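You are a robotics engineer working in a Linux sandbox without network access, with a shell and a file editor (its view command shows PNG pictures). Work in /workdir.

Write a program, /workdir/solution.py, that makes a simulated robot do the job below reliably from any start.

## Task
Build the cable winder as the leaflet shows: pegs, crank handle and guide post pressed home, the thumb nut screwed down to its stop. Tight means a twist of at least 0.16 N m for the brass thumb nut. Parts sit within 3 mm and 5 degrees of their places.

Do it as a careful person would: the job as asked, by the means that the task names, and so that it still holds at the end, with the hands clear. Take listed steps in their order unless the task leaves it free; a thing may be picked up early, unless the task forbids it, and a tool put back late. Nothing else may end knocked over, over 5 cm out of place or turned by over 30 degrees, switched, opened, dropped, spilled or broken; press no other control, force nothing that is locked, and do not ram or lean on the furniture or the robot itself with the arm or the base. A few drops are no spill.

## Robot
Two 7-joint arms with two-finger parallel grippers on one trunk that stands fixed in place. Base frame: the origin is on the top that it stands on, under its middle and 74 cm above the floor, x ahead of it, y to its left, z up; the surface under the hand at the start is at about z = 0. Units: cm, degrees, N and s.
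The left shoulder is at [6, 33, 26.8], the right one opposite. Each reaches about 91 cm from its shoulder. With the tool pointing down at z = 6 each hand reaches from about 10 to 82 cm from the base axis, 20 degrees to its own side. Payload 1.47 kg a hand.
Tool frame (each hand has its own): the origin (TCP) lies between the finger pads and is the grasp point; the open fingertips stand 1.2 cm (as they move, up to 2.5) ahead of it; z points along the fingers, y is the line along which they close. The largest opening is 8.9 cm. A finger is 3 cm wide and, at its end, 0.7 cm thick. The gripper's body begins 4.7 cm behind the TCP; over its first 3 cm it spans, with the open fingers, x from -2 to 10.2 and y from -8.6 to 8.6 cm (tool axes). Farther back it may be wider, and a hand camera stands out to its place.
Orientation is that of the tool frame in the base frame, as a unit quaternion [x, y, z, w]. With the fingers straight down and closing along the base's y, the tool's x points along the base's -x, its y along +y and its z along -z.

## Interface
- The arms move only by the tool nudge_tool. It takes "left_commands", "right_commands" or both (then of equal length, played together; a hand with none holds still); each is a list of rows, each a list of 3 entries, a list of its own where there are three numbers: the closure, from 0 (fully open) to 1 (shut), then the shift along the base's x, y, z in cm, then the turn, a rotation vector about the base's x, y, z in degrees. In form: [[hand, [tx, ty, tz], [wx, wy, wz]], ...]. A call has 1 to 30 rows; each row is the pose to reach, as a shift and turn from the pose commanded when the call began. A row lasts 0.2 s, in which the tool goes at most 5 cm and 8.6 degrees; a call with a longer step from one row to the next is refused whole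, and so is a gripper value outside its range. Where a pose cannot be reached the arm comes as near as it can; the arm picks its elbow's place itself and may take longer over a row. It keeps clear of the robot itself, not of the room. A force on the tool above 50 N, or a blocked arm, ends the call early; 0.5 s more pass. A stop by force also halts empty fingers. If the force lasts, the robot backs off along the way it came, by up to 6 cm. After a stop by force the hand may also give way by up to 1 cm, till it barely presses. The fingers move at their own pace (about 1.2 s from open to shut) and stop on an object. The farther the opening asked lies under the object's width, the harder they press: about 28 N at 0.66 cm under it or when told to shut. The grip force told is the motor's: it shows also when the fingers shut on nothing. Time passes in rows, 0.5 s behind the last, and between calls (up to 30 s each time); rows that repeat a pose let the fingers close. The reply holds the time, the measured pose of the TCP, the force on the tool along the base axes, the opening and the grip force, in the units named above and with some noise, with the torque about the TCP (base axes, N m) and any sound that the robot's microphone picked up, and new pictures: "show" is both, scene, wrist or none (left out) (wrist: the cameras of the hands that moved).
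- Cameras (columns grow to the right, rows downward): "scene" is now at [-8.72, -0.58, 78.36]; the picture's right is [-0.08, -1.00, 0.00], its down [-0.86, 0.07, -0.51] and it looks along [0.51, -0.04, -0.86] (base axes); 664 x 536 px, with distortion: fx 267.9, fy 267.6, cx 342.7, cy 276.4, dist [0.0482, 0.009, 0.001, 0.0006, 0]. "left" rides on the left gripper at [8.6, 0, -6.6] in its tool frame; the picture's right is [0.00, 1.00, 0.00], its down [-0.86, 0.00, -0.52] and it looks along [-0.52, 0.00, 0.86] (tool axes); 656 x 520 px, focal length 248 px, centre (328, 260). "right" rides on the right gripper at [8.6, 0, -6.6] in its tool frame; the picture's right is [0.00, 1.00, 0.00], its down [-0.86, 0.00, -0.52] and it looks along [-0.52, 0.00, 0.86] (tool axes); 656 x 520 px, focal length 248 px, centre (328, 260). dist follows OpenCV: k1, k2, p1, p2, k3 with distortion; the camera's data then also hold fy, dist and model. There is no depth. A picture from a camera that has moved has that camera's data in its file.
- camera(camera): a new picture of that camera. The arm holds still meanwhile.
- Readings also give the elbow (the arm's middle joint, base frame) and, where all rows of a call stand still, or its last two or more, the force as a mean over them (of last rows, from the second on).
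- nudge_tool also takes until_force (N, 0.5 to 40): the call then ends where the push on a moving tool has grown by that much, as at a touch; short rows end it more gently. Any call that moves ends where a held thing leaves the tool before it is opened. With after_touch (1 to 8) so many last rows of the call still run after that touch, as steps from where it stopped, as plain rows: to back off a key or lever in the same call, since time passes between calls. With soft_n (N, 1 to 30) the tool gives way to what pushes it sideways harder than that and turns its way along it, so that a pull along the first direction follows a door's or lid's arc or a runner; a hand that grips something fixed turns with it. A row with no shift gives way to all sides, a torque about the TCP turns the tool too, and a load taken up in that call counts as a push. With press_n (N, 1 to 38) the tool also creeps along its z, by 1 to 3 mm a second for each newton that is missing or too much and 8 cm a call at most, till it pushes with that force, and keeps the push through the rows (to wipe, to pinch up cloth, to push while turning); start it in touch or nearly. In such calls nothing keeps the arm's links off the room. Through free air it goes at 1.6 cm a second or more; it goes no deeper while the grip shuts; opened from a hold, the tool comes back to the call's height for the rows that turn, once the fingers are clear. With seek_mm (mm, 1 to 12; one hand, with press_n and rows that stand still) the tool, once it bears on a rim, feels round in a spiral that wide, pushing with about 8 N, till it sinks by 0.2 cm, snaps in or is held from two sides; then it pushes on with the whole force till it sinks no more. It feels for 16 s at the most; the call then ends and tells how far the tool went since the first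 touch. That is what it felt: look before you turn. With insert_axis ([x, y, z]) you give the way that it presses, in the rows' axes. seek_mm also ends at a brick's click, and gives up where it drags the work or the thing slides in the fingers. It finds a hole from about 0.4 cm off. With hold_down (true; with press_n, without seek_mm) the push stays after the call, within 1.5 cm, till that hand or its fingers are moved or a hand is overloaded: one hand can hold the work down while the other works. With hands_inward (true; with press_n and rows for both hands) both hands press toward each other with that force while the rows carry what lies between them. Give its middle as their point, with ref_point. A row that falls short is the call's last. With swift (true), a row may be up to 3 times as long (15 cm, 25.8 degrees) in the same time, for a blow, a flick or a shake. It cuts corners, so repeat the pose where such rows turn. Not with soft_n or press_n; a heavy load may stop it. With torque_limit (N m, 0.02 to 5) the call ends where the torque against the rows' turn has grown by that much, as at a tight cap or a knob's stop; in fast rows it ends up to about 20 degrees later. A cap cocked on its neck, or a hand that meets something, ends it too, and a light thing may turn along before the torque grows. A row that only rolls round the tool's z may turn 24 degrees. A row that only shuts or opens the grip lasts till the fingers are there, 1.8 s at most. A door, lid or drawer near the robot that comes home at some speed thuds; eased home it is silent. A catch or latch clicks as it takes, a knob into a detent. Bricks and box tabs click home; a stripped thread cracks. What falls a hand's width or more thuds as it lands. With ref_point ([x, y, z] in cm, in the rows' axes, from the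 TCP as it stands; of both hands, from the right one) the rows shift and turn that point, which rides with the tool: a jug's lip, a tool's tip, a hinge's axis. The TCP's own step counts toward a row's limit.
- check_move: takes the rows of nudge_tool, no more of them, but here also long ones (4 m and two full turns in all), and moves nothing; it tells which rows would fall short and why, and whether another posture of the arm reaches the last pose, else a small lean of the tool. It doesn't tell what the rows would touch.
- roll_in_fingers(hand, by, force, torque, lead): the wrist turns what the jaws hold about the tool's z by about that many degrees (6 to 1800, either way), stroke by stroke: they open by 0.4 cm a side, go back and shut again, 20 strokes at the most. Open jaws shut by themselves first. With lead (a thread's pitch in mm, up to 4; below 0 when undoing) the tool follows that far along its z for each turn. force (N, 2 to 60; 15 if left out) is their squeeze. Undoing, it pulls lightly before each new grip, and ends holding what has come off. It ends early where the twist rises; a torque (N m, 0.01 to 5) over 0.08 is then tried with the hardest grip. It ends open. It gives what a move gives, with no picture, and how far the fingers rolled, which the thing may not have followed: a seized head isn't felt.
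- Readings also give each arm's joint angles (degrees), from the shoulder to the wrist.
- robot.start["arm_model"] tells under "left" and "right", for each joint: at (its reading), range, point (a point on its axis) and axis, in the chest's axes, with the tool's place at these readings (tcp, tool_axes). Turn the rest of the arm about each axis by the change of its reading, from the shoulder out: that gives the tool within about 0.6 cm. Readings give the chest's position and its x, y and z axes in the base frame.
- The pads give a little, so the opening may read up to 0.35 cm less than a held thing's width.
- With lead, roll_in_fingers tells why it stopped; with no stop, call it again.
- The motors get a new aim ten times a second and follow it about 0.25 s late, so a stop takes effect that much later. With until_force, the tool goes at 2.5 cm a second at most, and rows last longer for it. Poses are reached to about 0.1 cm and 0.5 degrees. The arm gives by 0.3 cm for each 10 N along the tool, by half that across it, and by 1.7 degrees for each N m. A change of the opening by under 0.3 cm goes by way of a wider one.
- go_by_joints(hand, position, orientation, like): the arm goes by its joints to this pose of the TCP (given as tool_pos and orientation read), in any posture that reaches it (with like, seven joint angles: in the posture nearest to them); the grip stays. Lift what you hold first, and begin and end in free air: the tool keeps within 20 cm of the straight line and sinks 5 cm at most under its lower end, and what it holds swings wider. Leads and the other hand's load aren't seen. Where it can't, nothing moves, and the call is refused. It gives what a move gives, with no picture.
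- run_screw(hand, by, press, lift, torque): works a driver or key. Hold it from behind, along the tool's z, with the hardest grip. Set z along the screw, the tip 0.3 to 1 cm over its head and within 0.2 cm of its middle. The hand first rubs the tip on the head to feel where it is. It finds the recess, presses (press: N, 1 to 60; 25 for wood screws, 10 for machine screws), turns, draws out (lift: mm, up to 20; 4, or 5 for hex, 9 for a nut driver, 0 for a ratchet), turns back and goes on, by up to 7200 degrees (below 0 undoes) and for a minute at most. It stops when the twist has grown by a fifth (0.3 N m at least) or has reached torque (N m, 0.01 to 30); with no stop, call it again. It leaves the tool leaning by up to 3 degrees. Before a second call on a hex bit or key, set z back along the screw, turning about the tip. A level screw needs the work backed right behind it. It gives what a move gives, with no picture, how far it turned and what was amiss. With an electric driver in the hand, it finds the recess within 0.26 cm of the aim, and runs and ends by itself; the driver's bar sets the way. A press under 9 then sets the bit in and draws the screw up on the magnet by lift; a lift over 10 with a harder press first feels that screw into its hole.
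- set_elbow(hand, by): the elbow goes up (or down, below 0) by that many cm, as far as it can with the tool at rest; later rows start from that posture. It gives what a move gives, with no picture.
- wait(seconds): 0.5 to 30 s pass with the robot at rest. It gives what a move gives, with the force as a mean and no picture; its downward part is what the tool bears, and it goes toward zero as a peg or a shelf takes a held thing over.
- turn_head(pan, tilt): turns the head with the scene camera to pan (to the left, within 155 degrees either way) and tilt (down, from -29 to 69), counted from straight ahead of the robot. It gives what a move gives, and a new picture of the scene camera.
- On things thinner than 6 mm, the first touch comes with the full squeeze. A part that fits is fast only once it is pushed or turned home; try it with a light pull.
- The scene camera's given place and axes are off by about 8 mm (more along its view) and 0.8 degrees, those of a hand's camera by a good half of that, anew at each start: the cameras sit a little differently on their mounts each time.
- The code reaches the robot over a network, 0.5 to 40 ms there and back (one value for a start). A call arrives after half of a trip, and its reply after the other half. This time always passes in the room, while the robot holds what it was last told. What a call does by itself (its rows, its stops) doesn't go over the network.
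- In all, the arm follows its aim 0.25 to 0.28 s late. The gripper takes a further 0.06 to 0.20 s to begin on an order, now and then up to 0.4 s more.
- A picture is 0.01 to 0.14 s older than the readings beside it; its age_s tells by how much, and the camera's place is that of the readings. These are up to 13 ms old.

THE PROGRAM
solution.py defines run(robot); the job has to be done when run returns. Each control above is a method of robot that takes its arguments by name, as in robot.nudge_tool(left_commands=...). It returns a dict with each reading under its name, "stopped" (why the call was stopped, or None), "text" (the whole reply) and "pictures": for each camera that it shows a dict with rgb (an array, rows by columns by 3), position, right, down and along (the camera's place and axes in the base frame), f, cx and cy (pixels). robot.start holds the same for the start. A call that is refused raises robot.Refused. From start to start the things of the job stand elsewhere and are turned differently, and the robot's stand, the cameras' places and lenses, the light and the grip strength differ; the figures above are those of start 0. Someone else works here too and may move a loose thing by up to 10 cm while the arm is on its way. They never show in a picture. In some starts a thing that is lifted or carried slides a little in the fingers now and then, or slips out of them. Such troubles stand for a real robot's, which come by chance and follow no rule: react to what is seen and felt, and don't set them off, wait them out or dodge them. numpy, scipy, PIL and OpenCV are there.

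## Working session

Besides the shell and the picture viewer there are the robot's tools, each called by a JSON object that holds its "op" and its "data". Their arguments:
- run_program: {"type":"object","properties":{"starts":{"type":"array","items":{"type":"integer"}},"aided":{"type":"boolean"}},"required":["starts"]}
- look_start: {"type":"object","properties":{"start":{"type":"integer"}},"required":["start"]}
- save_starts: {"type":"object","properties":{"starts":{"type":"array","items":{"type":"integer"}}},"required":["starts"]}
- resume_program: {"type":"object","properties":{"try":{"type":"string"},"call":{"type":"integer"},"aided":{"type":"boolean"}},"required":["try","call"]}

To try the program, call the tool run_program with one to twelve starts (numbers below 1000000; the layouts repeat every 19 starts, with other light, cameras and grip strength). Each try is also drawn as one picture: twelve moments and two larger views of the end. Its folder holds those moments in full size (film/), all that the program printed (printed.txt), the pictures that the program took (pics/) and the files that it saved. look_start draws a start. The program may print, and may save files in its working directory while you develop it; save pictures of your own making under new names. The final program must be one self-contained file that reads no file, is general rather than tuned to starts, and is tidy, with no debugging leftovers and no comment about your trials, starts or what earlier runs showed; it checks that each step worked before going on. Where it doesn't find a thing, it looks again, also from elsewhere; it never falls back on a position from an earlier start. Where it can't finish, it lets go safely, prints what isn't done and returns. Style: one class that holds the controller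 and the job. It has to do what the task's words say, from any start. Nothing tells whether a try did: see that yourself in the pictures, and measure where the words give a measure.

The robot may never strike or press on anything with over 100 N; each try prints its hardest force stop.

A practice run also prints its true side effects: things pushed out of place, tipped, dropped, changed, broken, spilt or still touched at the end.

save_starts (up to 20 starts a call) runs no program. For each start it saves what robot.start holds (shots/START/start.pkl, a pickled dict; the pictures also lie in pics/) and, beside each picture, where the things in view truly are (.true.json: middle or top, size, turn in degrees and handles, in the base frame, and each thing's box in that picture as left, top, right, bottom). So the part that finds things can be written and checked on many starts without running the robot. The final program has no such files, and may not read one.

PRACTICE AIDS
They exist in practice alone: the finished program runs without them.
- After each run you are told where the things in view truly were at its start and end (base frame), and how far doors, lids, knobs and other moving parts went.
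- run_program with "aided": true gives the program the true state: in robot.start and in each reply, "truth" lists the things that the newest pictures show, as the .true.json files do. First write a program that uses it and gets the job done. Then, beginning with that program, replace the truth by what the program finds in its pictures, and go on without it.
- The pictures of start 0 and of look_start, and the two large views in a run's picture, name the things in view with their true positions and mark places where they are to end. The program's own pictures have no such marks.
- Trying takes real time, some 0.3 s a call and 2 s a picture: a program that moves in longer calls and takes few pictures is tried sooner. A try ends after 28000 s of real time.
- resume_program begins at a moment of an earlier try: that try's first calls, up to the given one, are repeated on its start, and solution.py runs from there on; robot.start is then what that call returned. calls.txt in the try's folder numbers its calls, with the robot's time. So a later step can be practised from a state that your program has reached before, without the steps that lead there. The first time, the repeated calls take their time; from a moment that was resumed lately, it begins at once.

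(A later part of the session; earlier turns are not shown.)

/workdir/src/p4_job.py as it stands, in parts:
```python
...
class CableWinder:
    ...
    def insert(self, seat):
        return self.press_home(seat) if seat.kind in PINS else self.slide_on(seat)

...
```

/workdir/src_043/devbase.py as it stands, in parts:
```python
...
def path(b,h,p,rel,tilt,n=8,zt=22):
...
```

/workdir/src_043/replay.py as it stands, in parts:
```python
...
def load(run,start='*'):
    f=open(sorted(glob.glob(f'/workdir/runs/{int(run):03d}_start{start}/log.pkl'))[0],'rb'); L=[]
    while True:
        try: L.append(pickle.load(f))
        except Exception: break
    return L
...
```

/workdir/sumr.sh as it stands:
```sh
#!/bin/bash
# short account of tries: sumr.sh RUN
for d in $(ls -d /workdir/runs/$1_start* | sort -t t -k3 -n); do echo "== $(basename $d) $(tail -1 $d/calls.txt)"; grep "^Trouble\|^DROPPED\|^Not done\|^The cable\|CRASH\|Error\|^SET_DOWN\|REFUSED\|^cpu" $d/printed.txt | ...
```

```bash
cd /workdir && sed -n 348,370p runs/044_start422/printed.txt | cut -c1-260; echo; sed -n 391,410p runs/044_start422/printed.txt | cut -c1-260; ./sumr.sh 044
```

```text
  * take_stock missing []; block[ 31.49 -19.53  -0.  ] yellow[43.38 13.28 -0.  ] handle[ 13.16 -15.52  -0.  ] post[ 45.86 -24.63  -0.  ] nut[ 17.79 -12.97  -0.  ] peg[ 38.8  -22.01   0.7 ] peg[ 23.48 -19.84   0.7 ] ['0.18/731']
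   338 check right right hand would fall short: row 2, 3, 4, 5, 6 (row 2: joint 2, 4 at its end (1 is at the shoulder); short by 
PICK right peg at [ 23.48 -19.84   0.7 ] tilt -18 swing 57 cost 3.4
   340 t734 nudge r 14 [23.31, -23.93, 17.52] F [0.1, 0.2, -0.1] w 2.35 0.0 e51  
   341 t734 nudge r 1 [23.33, -23.91, 17.54] F [0.3, -0.5, -1.0] w 2.35 0.1 e51 show=wrist  
  * track_part [ 23.5 -19.8   0.7] ['0.52'] ['0.52/111']
   342 t740 nudge r 9 [23.12, -23.86, 5.15] F [-0.5, 0.8, 0.4] w 2.35 0.0 e56 until_force=6  
   343 t741 nudge r 1 [23.14, -23.85, 5.17] F [0.3, 0.3, 0.7] w 2.35 0.0 e56 show=wrist  
  * track_part [ 23.09 -25.07   0.7 ] ['0.57', '0.80'] ['0.80/93']
   344 t743 nudge r 9 [23.08, -23.91, 17.61] F [0.3, 0.3, 0.6] w 2.35 0.1 e51  
   346 t749 nudge r 20 [30.85, -52.2, 28.63] F [-0.3, 0.1, -0.9] w 2.35 0.1 e54  
   347 t750 nudge r 3 [29.93, -56.12, 30.15] F [0.6, -0.3, -0.9] w 2.35 0.0 e54  
PICK left peg at [ 23.09 -25.07   0.7 ] tilt 55 swing -23 cost 8.0
   350 t755 nudge l 20 [34.19, -4.43, 20.16] F [0.5, -0.3, -0.6] w 2.43 0.1 e56  
   351 t757 nudge l 6 [23.59, -20.36, 17.49] F [0.1, -0.2, -0.4] w 2.43 0.0 e49  
   352 t758 nudge l 1 [23.59, -20.34, 17.48] F [-0.5, 0.1, 0.5] w 2.43 0.0 e49 show=wrist  
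  * track_part [ 23.05 -25.05   0.7 ] ['0.94'] ['0.94/102']
   353 t760 nudge l 9 [23.61, -20.17, 14.22] F [0.3, -0.2, -0.3] w 2.43 0.0 e43 until_force=6  
Trouble: the left hand fell short.
RECOVER 
   354 t761 nudge l 3 [23.62, -20.16, 14.12] F [-0.7, -0.5, -0.5] w 2.43 0.0 e43  
   355 t762 nudge l 3 [23.74, -20.22, 17.52] F [0.3, 0.2, -0.2] w 2.43 0.1 e46  
SURVEY 

  * take_stock missing []; block[ 31.48 -19.52  -0.  ] yellow[43.38 13.28 -0.  ] nut[ 17.77 -12.95  -0.  ] handle[ 13.17 -15.51  -0.  ] post[ 45.83 -24.63  -0.  ] peg[ 38.78 -21.98   0.7 ] peg[ 23.4  -19.76   0.7 ] ['0.17/350']
   383 check right right hand would fall short: row 3, 4, 5, 6, 7 (row 3: joint 2, 4 at its end (1 is at the shoulder); short by 
PICK right peg at [ 23.4  -19.76   0.7 ] tilt 18 swing -121 cost 3.5
   385 t839 nudge r 4 [23.21, -23.96, 17.51] F [0.0, -0.6, 0.1] w 2.35 0.1 e50  
   386 t840 nudge r 1 [23.24, -23.97, 17.54] F [0.4, 0.7, 0.2] w 2.35 0.1 e50 show=wrist  
  * track_part [ 23.33 -19.76   0.7 ] ['0.51'] ['0.51/103']
   387 t845 nudge r 9 [23.08, -23.85, 5.2] F [-0.6, 0.6, 0.0] w 2.35 0.0 e55 until_force=6  
   388 t846 nudge r 1 [23.09, -23.83, 5.22] F [0.0, -0.3, 0.0] w 2.35 0.2 e55 show=wrist  
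  * track_part [ 23.05 -25.18   0.7 ] ['0.59', '0.68'] ['0.68/108']
   389 t848 nudge r 9 [23.07, -23.8, 17.47] F [-0.7, 0.1, -0.1] w 2.35 0.1 e50  
   391 t853 nudge r 13 [29.97, -55.96, 30.0] F [-1.0, 0.4, -0.6] w 2.35 0.1 e50  
PICK left peg at [ 23.05 -25.18   0.7 ] tilt 55 swing -22 cost 9.9
   394 t858 nudge l 20 [33.8, -4.48, 19.99] F [-0.8, 0.0, 0.7] w 2.37 0.0 e55  
   395 t859 nudge l 6 [23.64, -20.53, 17.67] F [-0.1, -0.1, -1.1] w 2.37 0.0 e50  
   396 t860 nudge l 1 [23.62, -20.51, 17.66] F [0.5, -0.6, -0.2] w 2.37 0.0 e50 show=wrist  
  * track_part [ 23.05 -25.09   0.7 ] ['0.97'] ['0.97/102']
   397 t862 nudge l 9 [23.49, -20.37, 15.43] F [-0.6, 0.2, -0.1] w 2.37 0.0 e44 until_force=6  
Trouble: the left hand fell short.
RECOVER 
   398 t863 nudge l 3 [23.49, -20.37, 15.43] F [-0.2, 0.6, 0.2] w 2.37 0.1 e45  
== 044_start412 1083 2067.3 s nudge_tool
      1 DROPPED peg aim [ 19.53 -17.13  -0.  ] true [ 19.5 -17.6   0.7] block edge dist 2.0
      1 Trouble: test drop.
      1 DROPPED peg aim [18.06 -7.34  0.  ] true [18.1 -7.4  0.7] foot edge dist 2.6
      1 Trouble: test drop.
      1 Trouble: the right hand touched something on its way down.
      1 Trouble: the left hand touched something on its way down.
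      2 SET_DOWN 
      1 DROPPED peg aim [32.33 -6.    0.  ] true [32.4 -6.3  0.7] foot edge dist 2.0
      1 Trouble: test drop.
      1 SET_DOWN 
      1 Trouble: the nut isn't where it was.
      1 DROPPED handle aim [ 18.86 -21.86  -0.  ] true [ 18.9 -22.2   0.8] block edge dist 2.6
      1 Trouble: test drop.
      3 Trouble: no handle is found within reach.
      1 SET_DOWN 
      1 DROPPED post aim [ 33.55 -21.15  -0.  ] true [ 33.3 -21.5   0.9] block edge dist 1.8
      1 Trouble: test drop.
      1 SET_DOWN 
      1 The cable winder is built.
      1 cpu 383
   seeks 2, aligns 20
== 044_start413 781 1650.8 s nudge_tool
      1 DROPPED peg aim [20.48  0.22  0.  ] true [20.5  0.1  0.7] foot edge dist 3.1
      1 Trouble: test drop.
      1 DROPPED peg aim [ 29.87 -15.52   0.  ] true [ 29.9 -15.8   0.7] foot edge dist 3.0
      1 Trouble: test drop.
      1 Trouble: the left hand fell short.
      1 SET_DOWN 
      1 DROPPED peg aim [ 24.75 -20.16  -0.  ] true [ 24.7 -20.2   0.7] block edge dist 1.8
      1 Trouble: test drop.
      1 Trouble: the peg isn't where it was.
      1 SET_DOWN 
      1 DROPPED handle aim [ 23.42 -24.08  -0.  ] true [ 23.8 -23.4   0.8] block edge dist 2.7
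      1 Trouble: test drop.
      1 SET_DOWN 
      1 DROPPED post aim [36.4 -6.3  0. ] true [36.6 -5.6  0.9] foot edge dist 3.0
      1 Trouble: test drop.
      1 The cable winder is built.
      1 cpu 357
   seeks 1, aligns 21
== 044_start415 782 1541.7 s nudge_tool
      1 DROPPED peg aim [ 34.11 -22.19  -0.  ] true [ 34.  -23.1   0.7] block edge dist 2.5
      1 Trouble: test drop.
      1 SET_DOWN 
      1 DROPPED peg aim [ 33.55 -17.27  -0.  ] true [ 33.5 -18.2   0.7] block edge dist 2.0
      1 Trouble: test drop.
      2 SET_DOWN 
      1 DROPPED peg aim [8.11 7.21 0.  ] true [7.7 6.4 0.7] foot edge dist 1.6
      1 Trouble: test drop.
     10 Trouble: the right hand touched something on its way down.
      1 Not done: peg, yellow, nut, handle, post
      1 cpu 260
   seeks 0, aligns 10
== 044_start417 845 1711.5 s nudge_tool
      1 DROPPED peg aim [ 38.93 -26.36  -0.  ] true [ 38.8 -27.4   0.7] block edge dist 2.3
      1 Trouble: test drop.
      1 DROPPED peg aim [ 23.75 -21.32  -0.  ] true [ 23.7 -21.5   0.7] block edge dist 2.7
      1 Trouble: test drop.
      2 SET_DOWN 
      1 DROPPED peg aim [ 38.84 -21.88  -0.  ] true [ 38.8 -22.4   0.7] block edge dist 2.4
      1 Trouble: test drop.
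      1 SET_DOWN 
      1 Trouble: the right hand was stopped in row 9 (right hand): the held thing left the tool; the commanded pose is now the measured one.
      2 SET_DOWN 
      1 DROPPED handle aim [41.01 -5.87  0.  ] true [41.3 -6.5  0.8] foot edge dist 2.9
      1 Trouble: test drop.
      1 SET_DOWN 
      1 Trouble: the handle isn't where it was.
      1 DROPPED post aim [ 30.93 -34.11  -0.  ] true [ 30.3 -33.7   0.9] block edge dist 2.4
      1 Trouble: test drop.
      1 SET_DOWN 
      1 The cable winder is built.
      1 cpu 208
   seeks 2, aligns 20
== 044_start419 674 1417.5 s nudge_tool
      1 DROPPED peg aim [30.51  0.6   0.  ] true [30.4 -0.3  0.7] foot edge dist 2.8
      1 Trouble: test drop.
      1 DROPPED peg aim [ 23.19 -23.21  -0.  ] true [ 23.3 -23.2   0.7] block edge dist 3.2
      1 Trouble: test drop.
      1 SET_DOWN 
      1 DROPPED peg aim [28.74 -6.32  0.  ] true [28.6 -6.8  0.7] foot edge dist 1.8
      1 Trouble: test drop.
      1 SET_DOWN 
      1 DROPPED handle aim [ 38.86 -25.6   -0.  ] true [ 39.5 -24.5   0.8] block edge dist 3.0
      1 Trouble: test drop.
      1 DROPPED post aim [ 33.34 -34.54  -0.  ] true [ 32.8 -34.5   0.9] block edge dist 3.2
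      1 Trouble: test drop.
      1 SET_DOWN 
      1 The cable winder is built.
      1 cpu 179
   seeks 4, aligns 20
== 044_start422 663 1503.2 s nudge_tool
      1 DROPPED peg aim [ 23.71 -21.34  -0.  ] true [ 23.3 -22.5   0.7] block edge dist 3.2
      1 Trouble: test drop.
      1 DROPPED peg aim [ 38.71 -18.71  -0.  ] true [ 38.9 -19.4   0.7] block edge dist 2.4
      1 Trouble: test drop.
      9 Trouble: the left hand fell short.
      1 Not done: peg, peg, yellow, nut, handle, post
      1 cpu 1170
   seeks 1, aligns 8
```

```bash
cd /workdir && cat src/replay.py; cat build.py; ls runs/044_start422 | head; cat t53.py
```

```text
import sys; sys.path.insert(0,'/workdir/src')
import pickle,glob,cv2,numpy as np
def load(run,start='*'):
    f=open(sorted(glob.glob(f'/workdir/runs/{int(run):03d}_start{start}/log.pkl'))[0],'rb'); L=[]
    while True:
        try: L.append(pickle.load(f))
        except Exception: break
    return L
def decoded(r):
    r=dict(r)
    if r.get('pictures'): r['pictures']={h:{**p,'rgb':cv2.imdecode(p['rgb'],1)} for h,p in r['pictures'].items()}
    return r
class End(BaseException): pass
class Replay:
    class Refused(Exception): pass
    def __init__(s,L,stop=None): s.L=L; s.n=0; s.start=decoded(L[0][2]); s.stop=stop or len(L)-1
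    def __getattr__(s,name):
        def g(**k):
            if s.n>=s.stop: raise End()
            s.n+=1; n,k0,r=s.L[s.n]
            if n=='refused': raise s.Refused(r['text'])
            if n!=name or set(k)!=set(k0): print('MISMATCH',s.n,name,list(k),n,list(k0)); raise End()
            return decoded(r)
        return g
def module(run,start='*'):
    import types
    m=types.ModuleType('m'); path=sorted(glob.glob(f'/workdir/runs/{int(run):03d}_start{start}/solution.py'))[0]
    exec(compile(open(path).read().split('# ---- development tracing')[0],path,'exec'),m.__dict__); return m
def state(run,start,call):
    """the job object of a try as it stood when call+1 was about to be made"""
    m=module(run,start); L=load(run,start); j=m.CableWinder(Replay(L,call))
    try: j.build()
    except End: pass
    return m,j,L
import sys,re
text='\n'.join(re.sub(r'^from p\d\w* import \*\n\n','',open(f'/workdir/src/{n}.py').read(),flags=re.M) for n in ('p1_vision','p2_find','p3_plan','p4_job'))
if sys.argv[1:]!=['final']:
    text+='\n\n'+open('/workdir/src/trace.txt').read()
    for extra in sys.argv[1:]: text+='\n'+open(extra).read()
open('/workdir/solution.py','w').write(text)
compile(text,'solution.py','exec')
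print(len(text.split('\n')),'lines')
calls.txt
film
film.png
log.pkl
pics
printed.txt
solution.py
import sys,time; sys.path.insert(0,'src')
from p4_job import *
class R: start={'head pan, tilt':[0,60]}
j=CableWinder(R()); j.foot=j.spool=body('foot',[24.9,.7,0],turn(-85*UP)); j.done=SEATS[:5]; j.is_reachable=lambda w:True
for x in (35,34.5,34.2,33.9,33.6,33.3,33,32.3):
    peg=posed('peg',np.array([x,-18.3,0]),85,90); j.loose=[body('block',[26.5,-19.5,0],turn(-90*UP)),peg]
    for f in (j.choose_pick,j.choose_rescue):
        t=time.time(); w=f(j.next_seats())
        print(x,f.__name__,w and '%s width %.1f open %.1f tilt %.0f room %.2f cost %.1f'%(w.hand,w.hold.width,w.opening,np.degrees(np.arcsin(w.pose[1][2,0])),gap(j.obstacles(peg)[0],w.pose,w.opening),w.cost),'%.1fs'%(time.time()-t))
```

```bash
cd /workdir && cat > t54.py <<'E'
import sys; sys.path.insert(0,'src')
from replay import *
L=load(44,'422')
for n in (348,349,352,353,397):
    print(n,L[n][0]); print(L[n][2]['text'][:1500]); print()
E
python3 t54.py; grep -nE "PICK|Trouble" runs/044_start415/printed.txt | tail -24 | cut -c1-200; grep -n -B6 "fell short" runs/044_start413/printed.txt | cut -c1-220
```

```text
348 check_move
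every row is in reach

349 check_move
every row is in reach

352 nudge_tool
clock: 757.6
left_tool_pos: [23.59, -20.34, 17.48]
left_orientation: [-0.6, 0.654, -0.311, -0.34]
left_wrist_force: [-0.5, 0.1, 0.5]
left_mean force: [-0.1, 0.18, -0.21]
left_wrist_torque: [0.04, -0.05, 0.03]
left_grip_width: 2.43
left_grip_force: 0.0
left_joint angles: [172.7, -39.1, -101.1, 142.2, 12.5, -18.8, -57.0]
left_elbow: [25.88, 30.47, 48.93]
right_tool_pos: [29.93, -56.08, 30.15]
right_orientation: [0.928, -0.372, 0.0, 0.0]
right_wrist_force: [0.2, 0.3, 0.3]
right_mean force: [-0.23, 0.09, 0.35]
right_wrist_torque: [-0.04, 0.02, 0.0]
right_grip_width: 2.35
right_grip_force: 0.1
right_joint angles: [-12.2, -32.2, -24.7, 131.4, -13.2, 78.7, 12.9]
right_elbow: [-5.78, -32.54, 53.84]
left joints allow a turn about the tool's z of: [150.0, -290.0]
chest position: [0.01, -0.02, 26.81]
chest axes: [[1.0, 0.0, 0.0], [0.0, 1.0, 0.0], [0.0, 0.0, 1.0]]
head pan, tilt: [1.1, 62.9]

353 nudge_tool
clock: 759.6
left_tool_pos: [23.61, -20.17, 14.22]
left_orientation: [-0.597, 0.654, -0.313, -0.343]
left_wrist_force: [0.3, -0.2, -0.3]
left_wrist_torque: [-0.01, -0.02, -0.01]
left_grip_width: 2.43
left_grip_force: 0.0
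left_joint angles: [175.2, -56.3, -95.8, 138.7, 41.8, -27.7, -94.8]
left_elbow: [30.99, 30.39, 42.7]
left hand out of reach, approached as far as the arm can: row 3 (row 3: joint 1 at its end (1 is at the shoulder); short by 0.8 cm and 0.0 degrees)
right_tool_pos: [29.93, -56.09, 30.15]
right_orientation: [0.928, -0.372, 0.0, 0.0]
right_wrist_force: [1.0, 0.1, -0.2]
right_wrist_torque: [0.0, 0.0, -0.01]
right_grip_width: 2.35
right_grip_force: 0.1
right_joint angles: [-12.2, -32.2, -24.7, 131.4, -13.2, 78.7, 12.9]
right_elbow: [-5.78, -32.54, 53.84]
left joints allow a turn about the tool's z of: [100.0, -290.0]
chest position: [0.01, -0.02, 26.81]
chest axes: [[1.0, 0.0, 0.0], [0.0, 1.0, 0.0], [0.0, 0.0, 1.0]]
head pan, tilt: [1.1, 62.9]

397 nudge_tool
clock: 861.8
left_tool_pos: [23.49, -20.37, 15.43]
left_orientation: [-0.603, 0.649, -0.315, -0.339]
left_wrist_force: [-0.6, 0.2, -0.1]
left_wrist_torque: [-0.01, 0.0, -0.01]
left_grip_width: 2.37
left_grip_force: 0.0
left_joint angles: [175.2, -51.8, -95.7, 139.2, 40.0, -26.5, -88.7]
left_elbow: [29.74, 29.59, 44.28]
left hand out of reach, approached as far as the arm can: row 2 (row 2: joint 1 at its end (1 is at the shoulder); short by 0.6 cm and 0.0 degrees)
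right_tool_pos: [29.97, -55.92, 29.98]
right_orientation: [0.926, -0.378, 0.002, 0.002]
right_wrist_force: [0.5, -0.2, 1.0]
right_wrist_torque: [0.02, 0.04, -0.01]
right_grip_width: 2.35
right_grip_force: 0.0
right_joint angles: [16.9, -44.7, -43.1, 130.6, -29.0, 85.6, 29.9]
right_elbow: [-10.24, -41.39, 50.21]
left joints allow a turn about the tool's z of: [100.0, -280.0]
chest position: [0.01, -0.02, 26.81]
chest axes: [[1.0, 0.0, 0.0], [0.0, 1.0, 0.0], [0.0, 0.0, 1.0]]
head pan, tilt: [1.1, 62.9]

332:PICK left peg at [41.37  2.13  0.7 ] tilt 55 swing -4 cost 2.5
369:PICK left peg at [ 33.39 -20.75   0.7 ] tilt 0 swing 59 cost 2.4
393:PICK left peg at [41.37  2.13  0.7 ] tilt 55 swing -4 cost 2.5
416:Trouble: test drop.
441:PICK right peg at [6.64 4.08 0.7 ] tilt 0 swing -21 cost 16.3
451:Trouble: the right hand touched something on its way down.
478:PICK right peg at [6.64 4.06 0.7 ] tilt 0 swing -21 cost 18.9
489:Trouble: the right hand touched something on its way down.
516:PICK right peg at [6.64 4.06 0.7 ] tilt 0 swing -21 cost 20.2
527:Trouble: the right hand touched something on its way down.
554:PICK right peg at [6.68 4.06 0.7 ] tilt -35 swing -21 cost 21.9
565:Trouble: the right hand touched something on its way down.
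592:PICK right peg at [6.66 4.09 0.7 ] tilt 0 swing -21 cost 22.8
603:Trouble: the right hand touched something on its way down.
633:PICK right peg at [6.66 4.05 0.7 ] tilt 0 swing -21 cost 24.2
644:Trouble: the right hand touched something on its way down.
671:PICK right peg at [6.65 4.08 0.7 ] tilt -35 swing -21 cost 23.0
682:Trouble: the right hand touched something on its way down.
709:PICK right peg at [6.63 4.06 0.7 ] tilt -35 swing -22 cost 24.8
720:Trouble: the right hand touched something on its way down.
747:PICK right peg at [6.63 4.06 0.7 ] tilt -35 swing -22 cost 27.5
758:Trouble: the right hand touched something on its way down.
786:PICK right peg at [6.66 4.09 0.7 ] tilt 0 swing -21 cost 26.2
796:Trouble: the right hand touched something on its way down.
297-   269 t528 nudge l 20 [23.97, -2.31, 18.6] F [-0.3, -0.6, -1.3] w 1.32 20.3 e52  
298-   270 t530 nudge l 3 [23.48, -2.74, 18.84] F [0.2, 0.7, -0.8] w 1.32 20.7 e49  
299-   271 t530 nudge l 1 [23.48, -2.75, 18.85] F [0.2, 0.6, -0.9] w 1.32 20.8 e49 show=wrist  
300-  * track_hold peg [ 0.9  -0.03  4.98] [-0.58  0.01 -0.82] first 0.79 best 0.79 TRUE [-0.62 -0.01  2.81] tilt 1/1 err [-0.01  0.    0.01] ['0.79/95']
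301-  * track_winder [28.62 -2.61] -86.5 spool [-0.08 -0.01] -88.3 ['0.91/537']
302-   272 t533 nudge l 6 [23.4, -2.72, 13.88] F [-0.8, -0.4, 0.2] w 1.32 21.0 e48 until_force=6  
303:Trouble: the left hand fell short.
```

```bash
cd /workdir && sed -n 1,200p src/p1_vision.py
```

```text
"""Build the cable winder: ring, blue disc, four pegs, yellow disc, nut, handle, post.

Lengths are in cm, angles in degrees and forces in N.  Every part is found by fitting its
outline to the hand cameras' pictures, and the same fit calibrates those cameras.
"""
from collections import namedtuple
from functools import cache
from itertools import product
from types import SimpleNamespace as Record

import cv2
import numpy as np
from scipy.ndimage import distance_transform_edt
from scipy.spatial.distance import cdist
from scipy.spatial.transform import Rotation

# ---------------------------------------------------------------------------- the parts

# Turned outlines as (radius, height), from the underside round to the top.
PROFILE = {
    "peg": [(0, 0), (.37, 0), (.37, 1.0), (.7, 1.0), (.7, 4.26), (.39, 4.26), (.39, 4.86), (.16, 5.28), (0, 5.28)],
    "handle": [(0, 0), (.34, 0), (.34, .97), (.59, .97), (.59, 2.55), (.79, 3.15), (.79, 4.96), (.43, 5.3), (0, 5.3)],
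    "post": [(0, 0), (.36, 0), (.36, 1.13), (.69, 1.13), (.69, 4.2), (.89, 4.4), (.89, 4.55), (.45, 5.2), (.45, 5.5),
             (.89, 6.0), (.89, 6.91), (.71, 7.1), (0, 7.1)],
    "ring": [(.42, 0), (1.38, 0), (1.38, 1.18), (.42, 1.18)],
    "nut": [(.43, 0), (.8, 0), (.8, .35), (1.46, .35), (1.46, 1.41), (.43, 1.41)],
    "blue": [(.43, 0), (4.59, 0), (4.59, 1.19), (1.1, 1.19), (1.1, 3.2), (.43, 3.2)],
    "yellow": [(.43, 0), (4.6, 0), (4.6, 1.01), (1.1, 1.01), (1.1, 2.45), (.43, 2.45)],
    "foot": [(0, 1.62), (.39, 1.62), (.39, 11.35), (.2, 11.6), (0, 11.6)],
}
# Plates as (lowest x, highest x, half width, height, corner radius); the foot's origin is its axle.
PLATE = {"foot": (-5.35, 10.27, 4.81, 1.62, .8), "block": (-6.8, 6.8, 5.0, 1.8, .05)}
# Holes as (x, y, height of the mouth, radius).
PEG_HOLES = [(3, 0), (0, 3), (-3, 0), (0, -3)]
HOLES = {
    "blue": [(x, y, 1.11, .42) for x, y in PEG_HOLES],
    "yellow": [(x, y, .97, .45) for x, y in PEG_HOLES] + [(2.44, -2.44, .97, .38)],
    "foot": [(8.5, 0, 1.54, .43)],
    "block": [(x, y, 1.8, .45) for x in (-4.4, 0, 4.4) for y in (-2.6, 2.6)],
}
LENGTH = {kind: profile[-1][1] for kind, profile in PROFILE.items()}
RADIUS = {kind: max(profile)[0] for kind, profile in PROFILE.items()}
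FACE = {"foot": 1.62, "block": 1.8, "blue": 1.19, "yellow": 1.01}
DISCS = ("blue", "yellow")
PINS = ("post", "handle", "peg")
SMALL = ("ring", "nut", *PINS)
LEAN = {("post", 90): 86.7}  # a lying post rests on its thick head, so its pitch is a little less

# The leaflet's steps: where each part's underside ends, and the height at which it meets its axle or hole.
Seat = namedtuple("Seat", "kind x y z entry")
SEATS = [Seat("ring", 0, 0, 1.8, 11.6), Seat("blue", 0, 0, 3.0, 11.6),
         *[Seat("peg", x, y, 3.2, 4.19) for x, y in PEG_HOLES],
         Seat("yellow", 0, 0, 7.6, 11.6), Seat("nut", 0, 0, 10.2, 11.6),
         Seat("handle", 2.44, -2.44, 7.65, 8.61), Seat("post", 8.5, 0, .55, 1.62)]

UP = np.array([0., 0., 1.])
SIDE = {"right": -1, "left": 1}
SHOULDER = {"left": np.array([6, 33, 26.8]), "right": np.array([6, -33, 26.8])}
CAMERA = np.array([8.64, 0, -6.6])
MOUNT_SPREAD = [.4, .4, .6, .5, .5, .5]  # how far a hand camera may be shifted and turned on its mount


# ---------------------------------------------------------------------------- geometry

def turn(vector):
    """The rotation matrix of a rotation vector in degrees."""
    return Rotation.from_rotvec(np.asarray(vector, float), degrees=True).as_matrix()


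def turn_between(start, end):
    """The rotation vector, in base axes and degrees, that takes one attitude to another."""
    return Rotation.from_matrix(end @ start.T).as_rotvec(degrees=True)


def unit(vector):
    return vector / np.maximum(np.linalg.norm(vector, axis=-1, keepdims=True), 1e-9)


def bearing(vector):
    return np.degrees(np.arctan2(vector[1], vector[0]))


def wrap(angle, period=360):
    return (angle + period / 2) % period - period / 2


def body(kind, pos, rot=None):
    return Record(kind=kind, pos=np.array(pos, float), rot=np.eye(3) if rot is None else rot)


def posed(kind, spot, yaw=0, pitch=0):
    """A round part that rests on a level, over a spot, with its top pitched from the vertical toward a bearing."""
    rot = turn(yaw * UP) @ turn([0, LEAN.get((kind, pitch), pitch), 0])
    height = RADIUS[kind] if pitch == 90 else np.abs(rot[2]) @ [RADIUS[kind], 0, LENGTH[kind] / 2]
    return body(kind, spot + height * UP - rot[:, 2] * LENGTH[kind] / 2, rot)


def is_upright(part):
    return part.rot[2, 2] > (.99 if part.kind in SMALL else .9)


def is_lying(part):
    return abs(part.rot[2, 2]) < .1


def centre(thing):
    if thing.kind in PLATE:
        return thing.pos + thing.rot[:, 0] * sum(PLATE[thing.kind][:2]) / 2
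    return thing.pos + thing.rot[:, 2] * LENGTH[thing.kind] / 2


def turned(thing, vector):
    """A body turned about its middle by a rotation vector."""
    return body(thing.kind, centre(thing) + turn(vector) @ (thing.pos - centre(thing)), turn(vector) @ thing.rot)


def flipped(part):
    """A part turned end for end."""
    return turned(part, 180 * (UP if is_lying(part) else part.rot[:, 0]))


def shifted(thing, change):
    """A body moved by x, y and z and turned about the vertical."""
    return body(thing.kind, thing.pos + change[:3], turn(change[3] * UP) @ thing.rot)


def inside(thing, points):
    """Which points lie within a body."""
    x, y, z = np.moveaxis((points - thing.pos) @ thing.rot, -1, 0)
    within = np.zeros(x.shape, bool)
    if thing.kind in PROFILE:
        radii, heights = np.array(PROFILE[thing.kind][1:-1]).T
        limit = np.interp(z, heights + 1e-6 * np.arange(len(heights)), radii, 0, 0)
        within |= (np.hypot(x, y) < limit) & (np.hypot(x, y) >= PROFILE[thing.kind][0][0])
    if thing.kind in PLATE:
        low, high, half, top, corner = PLATE[thing.kind]
        along = np.maximum(np.abs(x - (low + high) / 2) - (high - low) / 2 + corner, 0)
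        within |= (np.hypot(along, np.maximum(np.abs(y) - half + corner, 0)) < corner) & (z > 0) & (z < top)
    return within


def circle(x, y, z, radius, count):
    """Points on a level circle, their tangents and their outward directions."""
    angle = (np.arange(count) + .5) * 2 * np.pi / count
    outward = np.stack([np.cos(angle), np.sin(angle), 0 * angle], 1)
    return np.array([x, y, z]) + radius * outward, np.cross(UP, outward), outward


def turned_edges(profile, eye):
    """The outline and the sharp rims of a turned shape, as (points, tangents, outward) triples."""
    corners = np.array(profile, float)
    steps = np.diff(corners, axis=0)
    normals = unit(np.stack([steps[:, 1], -steps[:, 0]], 1))
    reach, toward = np.hypot(eye[0], eye[1]), np.arctan2(eye[1], eye[0])
    edges = []
    for (radius, z), step, (out, up) in zip(corners, steps, normals):
        cosine = (radius - up * (eye[2] - z) / out) / max(reach, 1e-6) if out > .3 else 2
        if abs(cosine) < .97:
            count = max(1, round(np.hypot(*step) / .2))
            for angle in toward + np.arccos(cosine) * np.array([-1, 1]):
                plane = np.array([[np.cos(angle), np.sin(angle), 0], UP])
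                points = ([radius, z] + np.outer((np.arange(count) + .5) / count, step)) @ plane
                edges.append((points, np.tile(unit(step) @ plane, (count, 1)), np.tile([out, up] @ plane, (count, 1))))
    for (radius, z), below, above in zip(corners[1:], normals, normals[1:]):
        if below[0] * above[1] - below[1] * above[0] > .05:
            points, tangents, outward = circle(0, 0, z, radius, int(12 + 20 * radius))
            faces = [n[0] * outward + n[1] * UP for n in (below, above)]
            front = [np.sum(face * (eye - points), 1) > 0 for face in faces]
            keep = (front[0] | front[1]) if below @ above < .3 else (front[0] ^ front[1])
            edges.append((points[keep], tangents[keep], unit(faces[0] + faces[1])[keep]))
    bore, top = corners[-1]
    if bore > 0 and eye[2] > top:
        edges.append(circle(0, 0, top, bore, 16)[:2] + (np.tile(UP, (16, 1)),))
    return edges


def plate_edges(plate):
    low, high, half, top, corner = plate
    ends = np.array([[low, -half, top], [high, -half, top], [high, half, top], [low, half, top]])
    edges = []
    for start, end in zip(ends, np.roll(ends, -1, 0)):
        along = unit(end - start)
        points = start + np.outer(np.arange(corner + .2, np.linalg.norm(end - start) - corner, .4), along)
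        outward = unit(np.cross(along, UP) + UP)
        edges.append((points, np.tile(along, (len(points), 1)), np.tile(outward, (len(points), 1))))
    return edges


def model_edges(kind, eye):
    """The edges that a part shows to an eye, all in the part's own frame."""
    edges = turned_edges(PROFILE[kind], eye) if kind in PROFILE else []
    if kind in PLATE:
        edges += plate_edges(PLATE[kind])
    for x, y, z, radius in HOLES.get(kind, []):
        edges.append(circle(x, y, z, radius, 16)[:2] + (np.tile(5 * UP, (16, 1)),))
    return [np.concatenate(column) for column in zip(*edges)]


# ---------------------------------------------------------------------------- the gripper
```

```bash
cd /workdir && sed -n 200,260p src/p1_vision.py; sed -n 439,452p runs/044_start415/printed.txt | cut -c1-260;  sed -n 478,489p runs/044_start415/printed.txt | cut -c1-260; sed -n 554,565p runs/044_start415/printed.txt | cut -c1-260; sed -n 592,603p runs/044_start415/printed.txt | cut -c1-260
```

```text
def fingertip(opening):
    """How far the fingertips stand ahead of the TCP."""
    openings, leads = [0, 1.3, 2.2, 3.6, 5, 6.2, 7.5, 8.9], [2.48, 2.56, 2.56, 2.5, 2.34, 2.12, 1.78, 1.28]
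    return float(np.interp(opening, openings, leads))


def gripper_boxes(opening):
    """Fingers, links, housing, wrist and camera as (low corner, high corner) in the tool frame."""
    tip, half = fingertip(opening), opening / 2
    side = [((-1.5, half, tip - 1.55), (1.5, half + .75, tip)),
            ((-1.55, half, tip - 3.8), (1.55, half + 1.3, tip - 1.55)),
            ((-1.7, min(half, 2.5), -4.7), (1.7, half + 2.9, tip - 3.8)),
            ((-1.7, half + 1, -9), (1.7, 5.8 + .6 * half, -3))]
    mirrored = [((lo[0], -hi[1], lo[2]), (hi[0], -lo[1], hi[2])) for lo, hi in side]
    return np.array(side + mirrored + [((-2, -5, -9), (2, 5, -4.7)), ((-3.8, -5.5, -28), (3.6, 5.5, -6.2)),
                                       ((-5.7, -2.5, -28), (4.5, 2.5, -7)), ((3.6, -2.2, -11), (10.3, 2.2, -6))])


def tool_reading(reply, hand):
    """A tool's position and rotation matrix, as a reply gives them."""
    return np.array(reply[hand + "_tool_pos"], float), Rotation.from_quat(reply[hand + "_orientation"]).as_matrix()


def attitude(heading, tilt=0):
    """The tool pointing down with its camera toward a heading; a tilt above 0 raises the camera."""
    return turn([0, 0, heading]) @ turn([0, -tilt, 0]) @ np.diag([1., -1., -1.])


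def heading_of(rot):
    return bearing(rot[:, 1]) + 90


def polar(hand, pose):
    """A pose as radius and bearing from the shoulder, height, and the camera's swing away from that bearing."""
    offset = pose[0] - SHOULDER[hand]
    return np.array([np.hypot(*offset[:2]), bearing(offset), pose[0][2], wrap(heading_of(pose[1]) - bearing(offset))])


def arc(hand, start, end, wound):
    """Poses that lead round the shoulder to an end pose, so that the wrist never winds through its stop.

    Near half a turn the start pose doesn't tell which way the wrist is wound; the last joint's reading does.
    """
    first, last = polar(hand, start), polar(hand, end)
    if abs(first[3]) > 160:
        first[3] = wound + wrap(first[3] - wound)
    leans = [turn([0, 0, -heading_of(rot)]) @ rot for _, rot in (start, end)]
    count = int(1 + np.max(np.abs(last - first) / [60, 30, 60, 60]))
    poses = []
    for share in np.arange(1, count) / count:
        radius, angle, height, swing = first + share * (last - first)
        x, y, _ = SHOULDER[hand] + turn([0, 0, angle])[:, 0] * radius
        rot = turn([0, 0, angle + swing]) @ turn(share * turn_between(*leans)) @ leans[0]
        poses.append((np.array([min(x, max(start[0][0], end[0][0], 36)), y, height]), rot))
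    return poses + [end]


def subdivide(poses, length, angle):
    """The poses after the first, with others between them so that no step is longer than given."""
    steps = []
  * is_seated ('peg', False, array([-0.  , -0.  ,  0.46,  0.  ])) ['0.18/363']
  * take_stock missing []; block[ 26.52 -19.47  -0.  ] yellow[38.   14.81  0.  ] post[34.46 -0.21  0.  ] nut[33.2  -6.54 -0.  ] handle[ 37.51 -23.29  -0.  ] peg[6.64 4.08 0.7 ] ['0.25/303']
PICK right peg at [6.64 4.08 0.7 ] tilt 0 swing -21 cost 16.3
   399 t812 nudge r 20 [26.71, 1.52, 18.62] F [-0.3, -0.2, 0.1] w 1.97 0.1 e56  
   400 t814 nudge r 9 [8.84, 8.77, 17.58] F [0.2, -0.3, 0.4] w 1.97 0.1 e56  
   401 t815 nudge r 1 [8.85, 8.8, 17.59] F [0.1, -0.6, 1.0] w 1.97 0.0 e56 show=wrist  
  * track_part [6.65 4.1  0.7 ] ['0.73'] ['0.73/101']
   402 t820 nudge r 9 [8.8, 8.72, 5.12] F [-0.6, 0.8, -0.3] w 1.97 0.0 e55 until_force=6  
   403 t821 nudge r 1 [8.81, 8.74, 5.16] F [-0.6, 0.5, -1.0] w 1.97 0.2 e55 show=wrist  
  * track_part [6.67 4.09 0.7 ] ['0.85', '0.71'] ['0.71/107']
   404 t822 nudge r 1 [8.92, 8.77, 4.76] F [-0.6, -0.5, -0.3] w 1.97 0.0 e55 until_force=6  
   405 t824 nudge r 1 [8.79, 8.71, 3.54] F [-0.2, 0.3, 0.7] w 1.97 0.0 e54 until_force=6 stopped in row 1 (right hand): the force on the tool changed by as muc 
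Trouble: the right hand touched something on its way down.
RECOVER 
PICK right peg at [6.64 4.06 0.7 ] tilt 0 swing -21 cost 18.9
   439 t890 nudge r 20 [26.17, 5.67, 18.04] F [0.4, -0.1, -0.9] w 1.96 0.0 e56  
   440 t892 nudge r 5 [8.93, 8.71, 17.5] F [-0.4, -0.1, 0.5] w 1.96 0.0 e57  
   441 t892 nudge r 1 [8.93, 8.71, 17.5] F [-0.3, -0.5, 0.1] w 1.96 0.0 e57 show=wrist  
  * track_part [6.68 4.05 0.7 ] ['0.71'] ['0.71/101']
   442 t898 nudge r 9 [8.94, 8.78, 5.27] F [-1.0, 1.0, -0.6] w 1.96 0.0 e55 until_force=6  
   443 t899 nudge r 1 [8.94, 8.77, 5.25] F [0.2, 1.0, 0.9] w 1.96 0.1 e55 show=wrist  
  * track_part [6.66 4.12 0.7 ] ['0.84', '0.65'] ['0.65/106']
   444 t900 nudge r 1 [8.86, 8.71, 4.71] F [-0.4, 0.4, 0.9] w 1.96 0.0 e55 until_force=6  
   445 t901 nudge r 1 [8.86, 8.79, 3.53] F [-0.4, -0.6, 1.3] w 1.96 0.0 e54 until_force=6  
   446 t902 nudge r 1 [8.87, 8.79, 3.53] F [0.6, -0.3, 0.7] w 1.96 0.1 e54 until_force=6 stopped in row 1 (right hand): the force on the tool changed by as muc 
Trouble: the right hand touched something on its way down.
PICK right peg at [6.68 4.06 0.7 ] tilt -35 swing -21 cost 21.9
   521 t1045 nudge r 20 [26.41, 4.97, 18.1] F [0.5, 0.0, 0.1] w 2.0 0.2 e51  
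   522 t1047 nudge r 5 [8.44, 8.04, 17.48] F [1.6, -0.1, 0.0] w 2.0 0.0 e53  
   523 t1048 nudge r 1 [8.48, 8.04, 17.46] F [0.2, -0.6, 0.1] w 2.0 0.0 e52 show=wrist  
  * track_part [6.71 4.04 0.7 ] ['0.76'] ['0.76/99']
   524 t1053 nudge r 9 [8.49, 8.11, 5.29] F [-0.1, 0.3, 0.3] w 2.0 0.1 e49 until_force=6  
   525 t1054 nudge r 1 [8.5, 8.12, 5.31] F [0.4, -0.1, 0.4] w 2.0 0.0 e49 show=wrist  
  * track_part [6.71 4.11 0.7 ] ['0.85', '0.71'] ['0.71/95']
   526 t1055 nudge r 1 [8.53, 8.14, 4.79] F [0.6, 0.1, 0.2] w 2.0 0.0 e49 until_force=6  
   527 t1056 nudge r 1 [8.54, 8.12, 3.77] F [-0.8, 1.0, -0.1] w 2.0 0.0 e49 until_force=6  
   528 t1057 nudge r 1 [8.5, 8.09, 3.45] F [0.5, 0.4, 0.2] w 2.0 0.1 e48 until_force=6 stopped in row 1 (right hand): the force on the tool changed by as muc 
Trouble: the right hand touched something on its way down.
PICK right peg at [6.66 4.09 0.7 ] tilt 0 swing -21 cost 22.8
   562 t1123 nudge r 20 [26.41, 5.57, 18.06] F [-0.1, -0.5, -0.6] w 2.03 0.1 e56  
   563 t1124 nudge r 5 [8.74, 8.91, 17.41] F [0.2, 0.0, 1.2] w 2.03 0.2 e57  
   564 t1125 nudge r 1 [8.81, 8.91, 17.42] F [-1.4, -0.7, -0.7] w 2.03 0.1 e56 show=wrist  
  * track_part [6.71 4.03 0.7 ] ['0.56'] ['0.56/101']
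   565 t1130 nudge r 9 [8.87, 8.79, 5.39] F [-0.2, -0.9, 0.6] w 2.03 0.1 e55 until_force=6  
   566 t1131 nudge r 1 [8.88, 8.78, 5.42] F [-0.4, 0.8, -0.9] w 2.03 0.0 e55 show=wrist  
  * track_part [6.68 4.09 0.7 ] ['0.76', '0.64'] ['0.64/107']
   567 t1132 nudge r 1 [8.85, 8.77, 4.69] F [-0.1, -0.2, -0.1] w 2.03 0.0 e55 until_force=6  
   568 t1133 nudge r 1 [8.83, 8.77, 3.55] F [-0.9, -1.5, 4.0] w 2.03 0.3 e55 until_force=6  
   569 t1134 nudge r 1 [8.83, 8.77, 3.55] F [-0.2, -0.5, 1.1] w 2.03 0.4 e55 until_force=6 stopped in row 1 (right hand): the force on the tool changed by as muc 
Trouble: the right hand touched something on its way down.
```

```bash
cd /workdir && cat mont2.py; ls runs/044_start415/pics | tail -30; cat src/trace.txt
```

```text
import sys,glob,cv2,numpy as np
tiles=[]
for arg in sys.argv[2:]:
    start,i=arg.split(':')
    num=lambda p:int(p.split('/')[-1].split('_')[0])
    pics=sorted((p for p in glob.glob(f'runs/{sys.argv[1]}_start{start}/pics/*.png') if 'scene' not in p),key=num)
    im=cv2.imread(pics[int(i)]); h,w=im.shape[:2]
    im=im[h//2-230:h//2+170,w//2-200:w//2+200].copy()
    im=np.clip(im*(160/np.percentile(im,85)),0,255).astype(np.uint8)
    cv2.putText(im,f'{start} {num(pics[int(i)])}',(3,14),0,.5,(255,255,255),1); tiles.append(im)
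while len(tiles)%4: tiles.append(tiles[0]*0)
cv2.imwrite('v/mont.png',np.vstack([np.hstack(tiles[i:i+4]) for i in range(0,len(tiles),4)]))
777_left.json
777_left.png
780_left.json
780_left.png
783_left.json
783_left.png
789_right.json
789_right.png
791_right.json
791_right.png
800_right.json
800_right.png
804_right.json
804_right.png
807_right.json
807_right.png
810_right.json
810_right.png
817_left.json
817_left.png
820_left.json
820_left.png
823_left.json
823_left.png
826_left.json
826_left.png
832_right.json
832_right.png
834_right.json
834_right.png
# ---- development tracing
import pickle as _pk, time as _tm, traceback as _tb
np.set_printoptions(precision=2, suppress=True, linewidth=200)
class _Rec:
    def __init__(s, robot, save=True):
        s._r=robot; s.start=robot.start; s.Refused=robot.Refused; s.n=0
        s._f=open('log.pkl','wb') if save else None; s._dump('start',{},robot.start)
    def _dump(s,name,k,r):
        if s._f:
            r=dict(r)
            if r.get('pictures'): r['pictures']={h:{**p,'rgb':cv2.imencode('.png',p['rgb'])[1]} for h,p in r['pictures'].items()}
            _pk.dump((name,k,r),s._f); s._f.flush()
    def __getattr__(s,name):
        f=getattr(s._r,name)
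        def g(**k):
            s.n+=1
            try: r=f(**k)
            except s.Refused as e:
                s._dump('refused',k,{'text':str(e)}); print(s.n,'REFUSED',name,e); raise
            s._dump(name,k,r)
            if name=='check_move':
                if 'every row' not in r['text']: print('  ',s.n,'check',list(k)[0][:5],r['text'][:110].replace('\n',' '))
                return r
            if name=='camera': return r
            h=k.get('hand') or ('left' if 'left_commands' in k else 'right')
            o={a:b for a,b in k.items() if 'commands' not in a and a not in('hand','insert_axis')}
            print('  ',s.n,'t%.0f'%r['clock'],name[:5],h[0],len(k.get(h+'_commands',[])),r[h+'_tool_pos'],'F',r[h+'_wrist_force'],'w',r[h+'_grip_width'],r[h+'_grip_force'],'e%.0f'%r[h+'_elbow'][2],*[f'{a}={b}' for a,b in o.items()],(r['stopped'] or '')[:70],r.get('heard') or '',*([r.get('fingers rolled'),r.get('strokes'),r[h+'_joint angles']] if name[:4]=='roll' else []))
            return r
        return g
_fits=[]
_fit=fit
def fit(*a,**k):
    r=_fit(*a,**k); _fits.append(r); del _fits[:-40]; return r
def _tip(h): return h.rot[:,2]
def _trace(name,before=None,after=None):
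    f=getattr(CableWinder,name)
    def g(s,*a,**k):
        if before: print(name.upper(),before(s,*a))
        del _fits[:]
        try: r=f(s,*a,**k)
        except RuntimeError:
            if after: print('  *',name,'failed',['%.2f/%d'%(x.share,x.counts.sum()) for x in _fits[-14:]])
            raise
        if after: print('  *',name,after(s,r,*a),['%.2f/%d'%(x.share,x.counts.sum()) for x in _fits[-1:]])
        return r
    setattr(CableWinder,name,g)
def _way(s,w): return '%s %s at %s tilt %.0f swing %.0f cost %.1f'%(w.hand,w.hold.kind,w.place.pos,np.degrees(np.arcsin(w.pose[1][2,0])),polar(w.hand,w.pose)[3],w.cost)
_trace('pick',_way); _trace('mount',_way)
for _n in ('survey','draw_out','set_down','recover','tighten','finish'):
    if hasattr(CableWinder,_n): _trace(_n,lambda s,*a:'')
_NAMES={'ring':'ring','blue':'blue disc','yellow':'yellow disc','peg':'winding peg','nut':'thumb nut','handle':'crank handle','post':'guide post'}
def _true(s):
    part=s.in_hand()[0]; c=centre(part); T=[t for t in s.reply.get('truth') or [] if _NAMES[part.kind] in t['name']]
    if not T: return ''
    t=min(T,key=lambda t:np.linalg.norm(t['centre']-c)); pos,rot=s.pose(s.hand)
    return 'TRUE %s tilt %s/%.0f err %s'%((t['centre']-pos)@rot,t['tilt'],np.degrees(np.arccos(part.rot[2,2])),(c-t['centre'])@rot)
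_trace('track_hold',after=lambda s,r,*a:'%s %s %s first %.2f best %.2f %s'%(s.hold.kind,s.hold.pos,s.hold.rot[:,2],_fits[0].share,max(f.share for f in _fits),_true(s)))
_trace('track_part',after=lambda s,r,v,p:'%s %s'%(p.pos,['%.2f'%x.share for x in _fits]))
_trace('track_winder',after=lambda s,r,*a:'%s %.1f spool %s %.1f'%(s.foot.pos[:2],bearing(s.foot.rot[:,0]),s.spool.pos[:2]-s.foot.pos[:2],bearing(s.spool.rot[:,0])))
_trace('is_seated',after=lambda s,r,v,seat:(seat.kind,bool(r),_fits[-1].x if _fits else None))
_trace('complete',after=lambda s,r,*a:'%s %.1f spool %.1f'%(s.foot.pos[:2],bearing(s.foot.rot[:,0]),bearing(s.spool.rot[:,0])))
_trace('take_stock',after=lambda s,r,*a:'missing %s; '%s.missing()+' '.join('%s%s'%(t.kind,t.pos) for t in s.loose))
_run=run
def run(robot):
    t0=_tm.process_time(); rec=_Rec(robot)
    try: _run(rec)
    except Exception: print('CRASH',_tb.format_exc())
    print('cpu %.0f'%(_tm.process_time()-t0)); print(' '*1700)
```

```bash
cd /workdir && ls src; for f in src/*.txt; do echo "--- $f $(wc -l < $f)"; head -2 $f | cut -c1-160; done; cat ed.py
```

```text
__pycache__
data.py
devbase.py
dims.py
drop.txt
drop2.txt
e20.txt
e22.txt
e23.txt
lay.txt
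nut.txt
nut2.txt
oldwind.txt
p1_vision.py
p2_find.py
p3_plan.py
p4_job.py
probe.py
replay.py
res.txt
rl.py
short.txt
surv.py
survey.txt
tangle.txt
trace.txt
--- src/drop.txt 23
# ---- recovery test: lets go of some parts on their way, unknown to the job
import random as _rnd
--- src/drop2.txt 25
# ---- recovery test: lets go of the discs near the foot's edge, unknown to the job
import random as _rnd
--- src/e20.txt 19
def _run(robot):
    import re
--- src/e22.txt 20
def _run(robot):
    import re
--- src/e23.txt 33
def _run(robot):
    import re
--- src/lay.txt 27
# ---- recovery test: lays some pins along an edge of the block or the foot, unknown to the job
import random as _rnd
--- src/nut.txt 23
# ---- test: the first two tightenings are cut short, and one peg is let go unpressed in its hole
_tighten=CableWinder.tighten; _cuts=[2,1]
--- src/nut2.txt 17
# ---- test: the first two tightenings are cut short, and one peg is let go unpressed in its hole
_tighten=CableWinder.tighten; _cuts=[2,1]
--- src/oldwind.txt 2
_arc=arc
def arc(hand,start,end,wound): return _arc(hand,start,end,polar(hand,start)[3])
--- src/res.txt 11
# ---- resume test
_init=CableWinder.__init__
--- src/short.txt 5
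TRIES=3
_trace('calibrate',after=lambda s,r,*a:'%s %s n=%s'%(s.calibrated,s.correction,[v.hand[0] for v in r]))
--- src/survey.txt 22
_trace('calibrate',after=lambda s,r,*a:'%s %s n=%s'%(r,s.correction,''.join(v.hand[0] for v in a[0])))
_trace('find_winder',after=lambda s,r,*a:'%s %s %.0f'%(r,s.foot.pos,bearing(s.foot.rot[:,0])))
--- src/tangle.txt 17
# ---- test: wind the wrist the wrong way after the first tightening
_t2=CableWinder.tighten; _once=[1]
--- src/trace.txt 68
# ---- development tracing
import pickle as _pk, time as _tm, traceback as _tb
def sub(path,old,new):
    s=open(path).read(); assert s.count(old)==1,(path,old[:60],s.count(old)); open(path,'w').write(s.replace(old,new))
def between(path,a,b,new):
    s=open(path).read(); assert s.count(a)==1,(a,s.count(a)); i=s.index(a); j=s.index(b,i); open(path,'w').write(s[:i]+new+s[j:])
P1,P2,P3,P4=['/workdir/src/%s.py'%n for n in ('p1_vision','p2_find','p3_plan','p4_job')]
```

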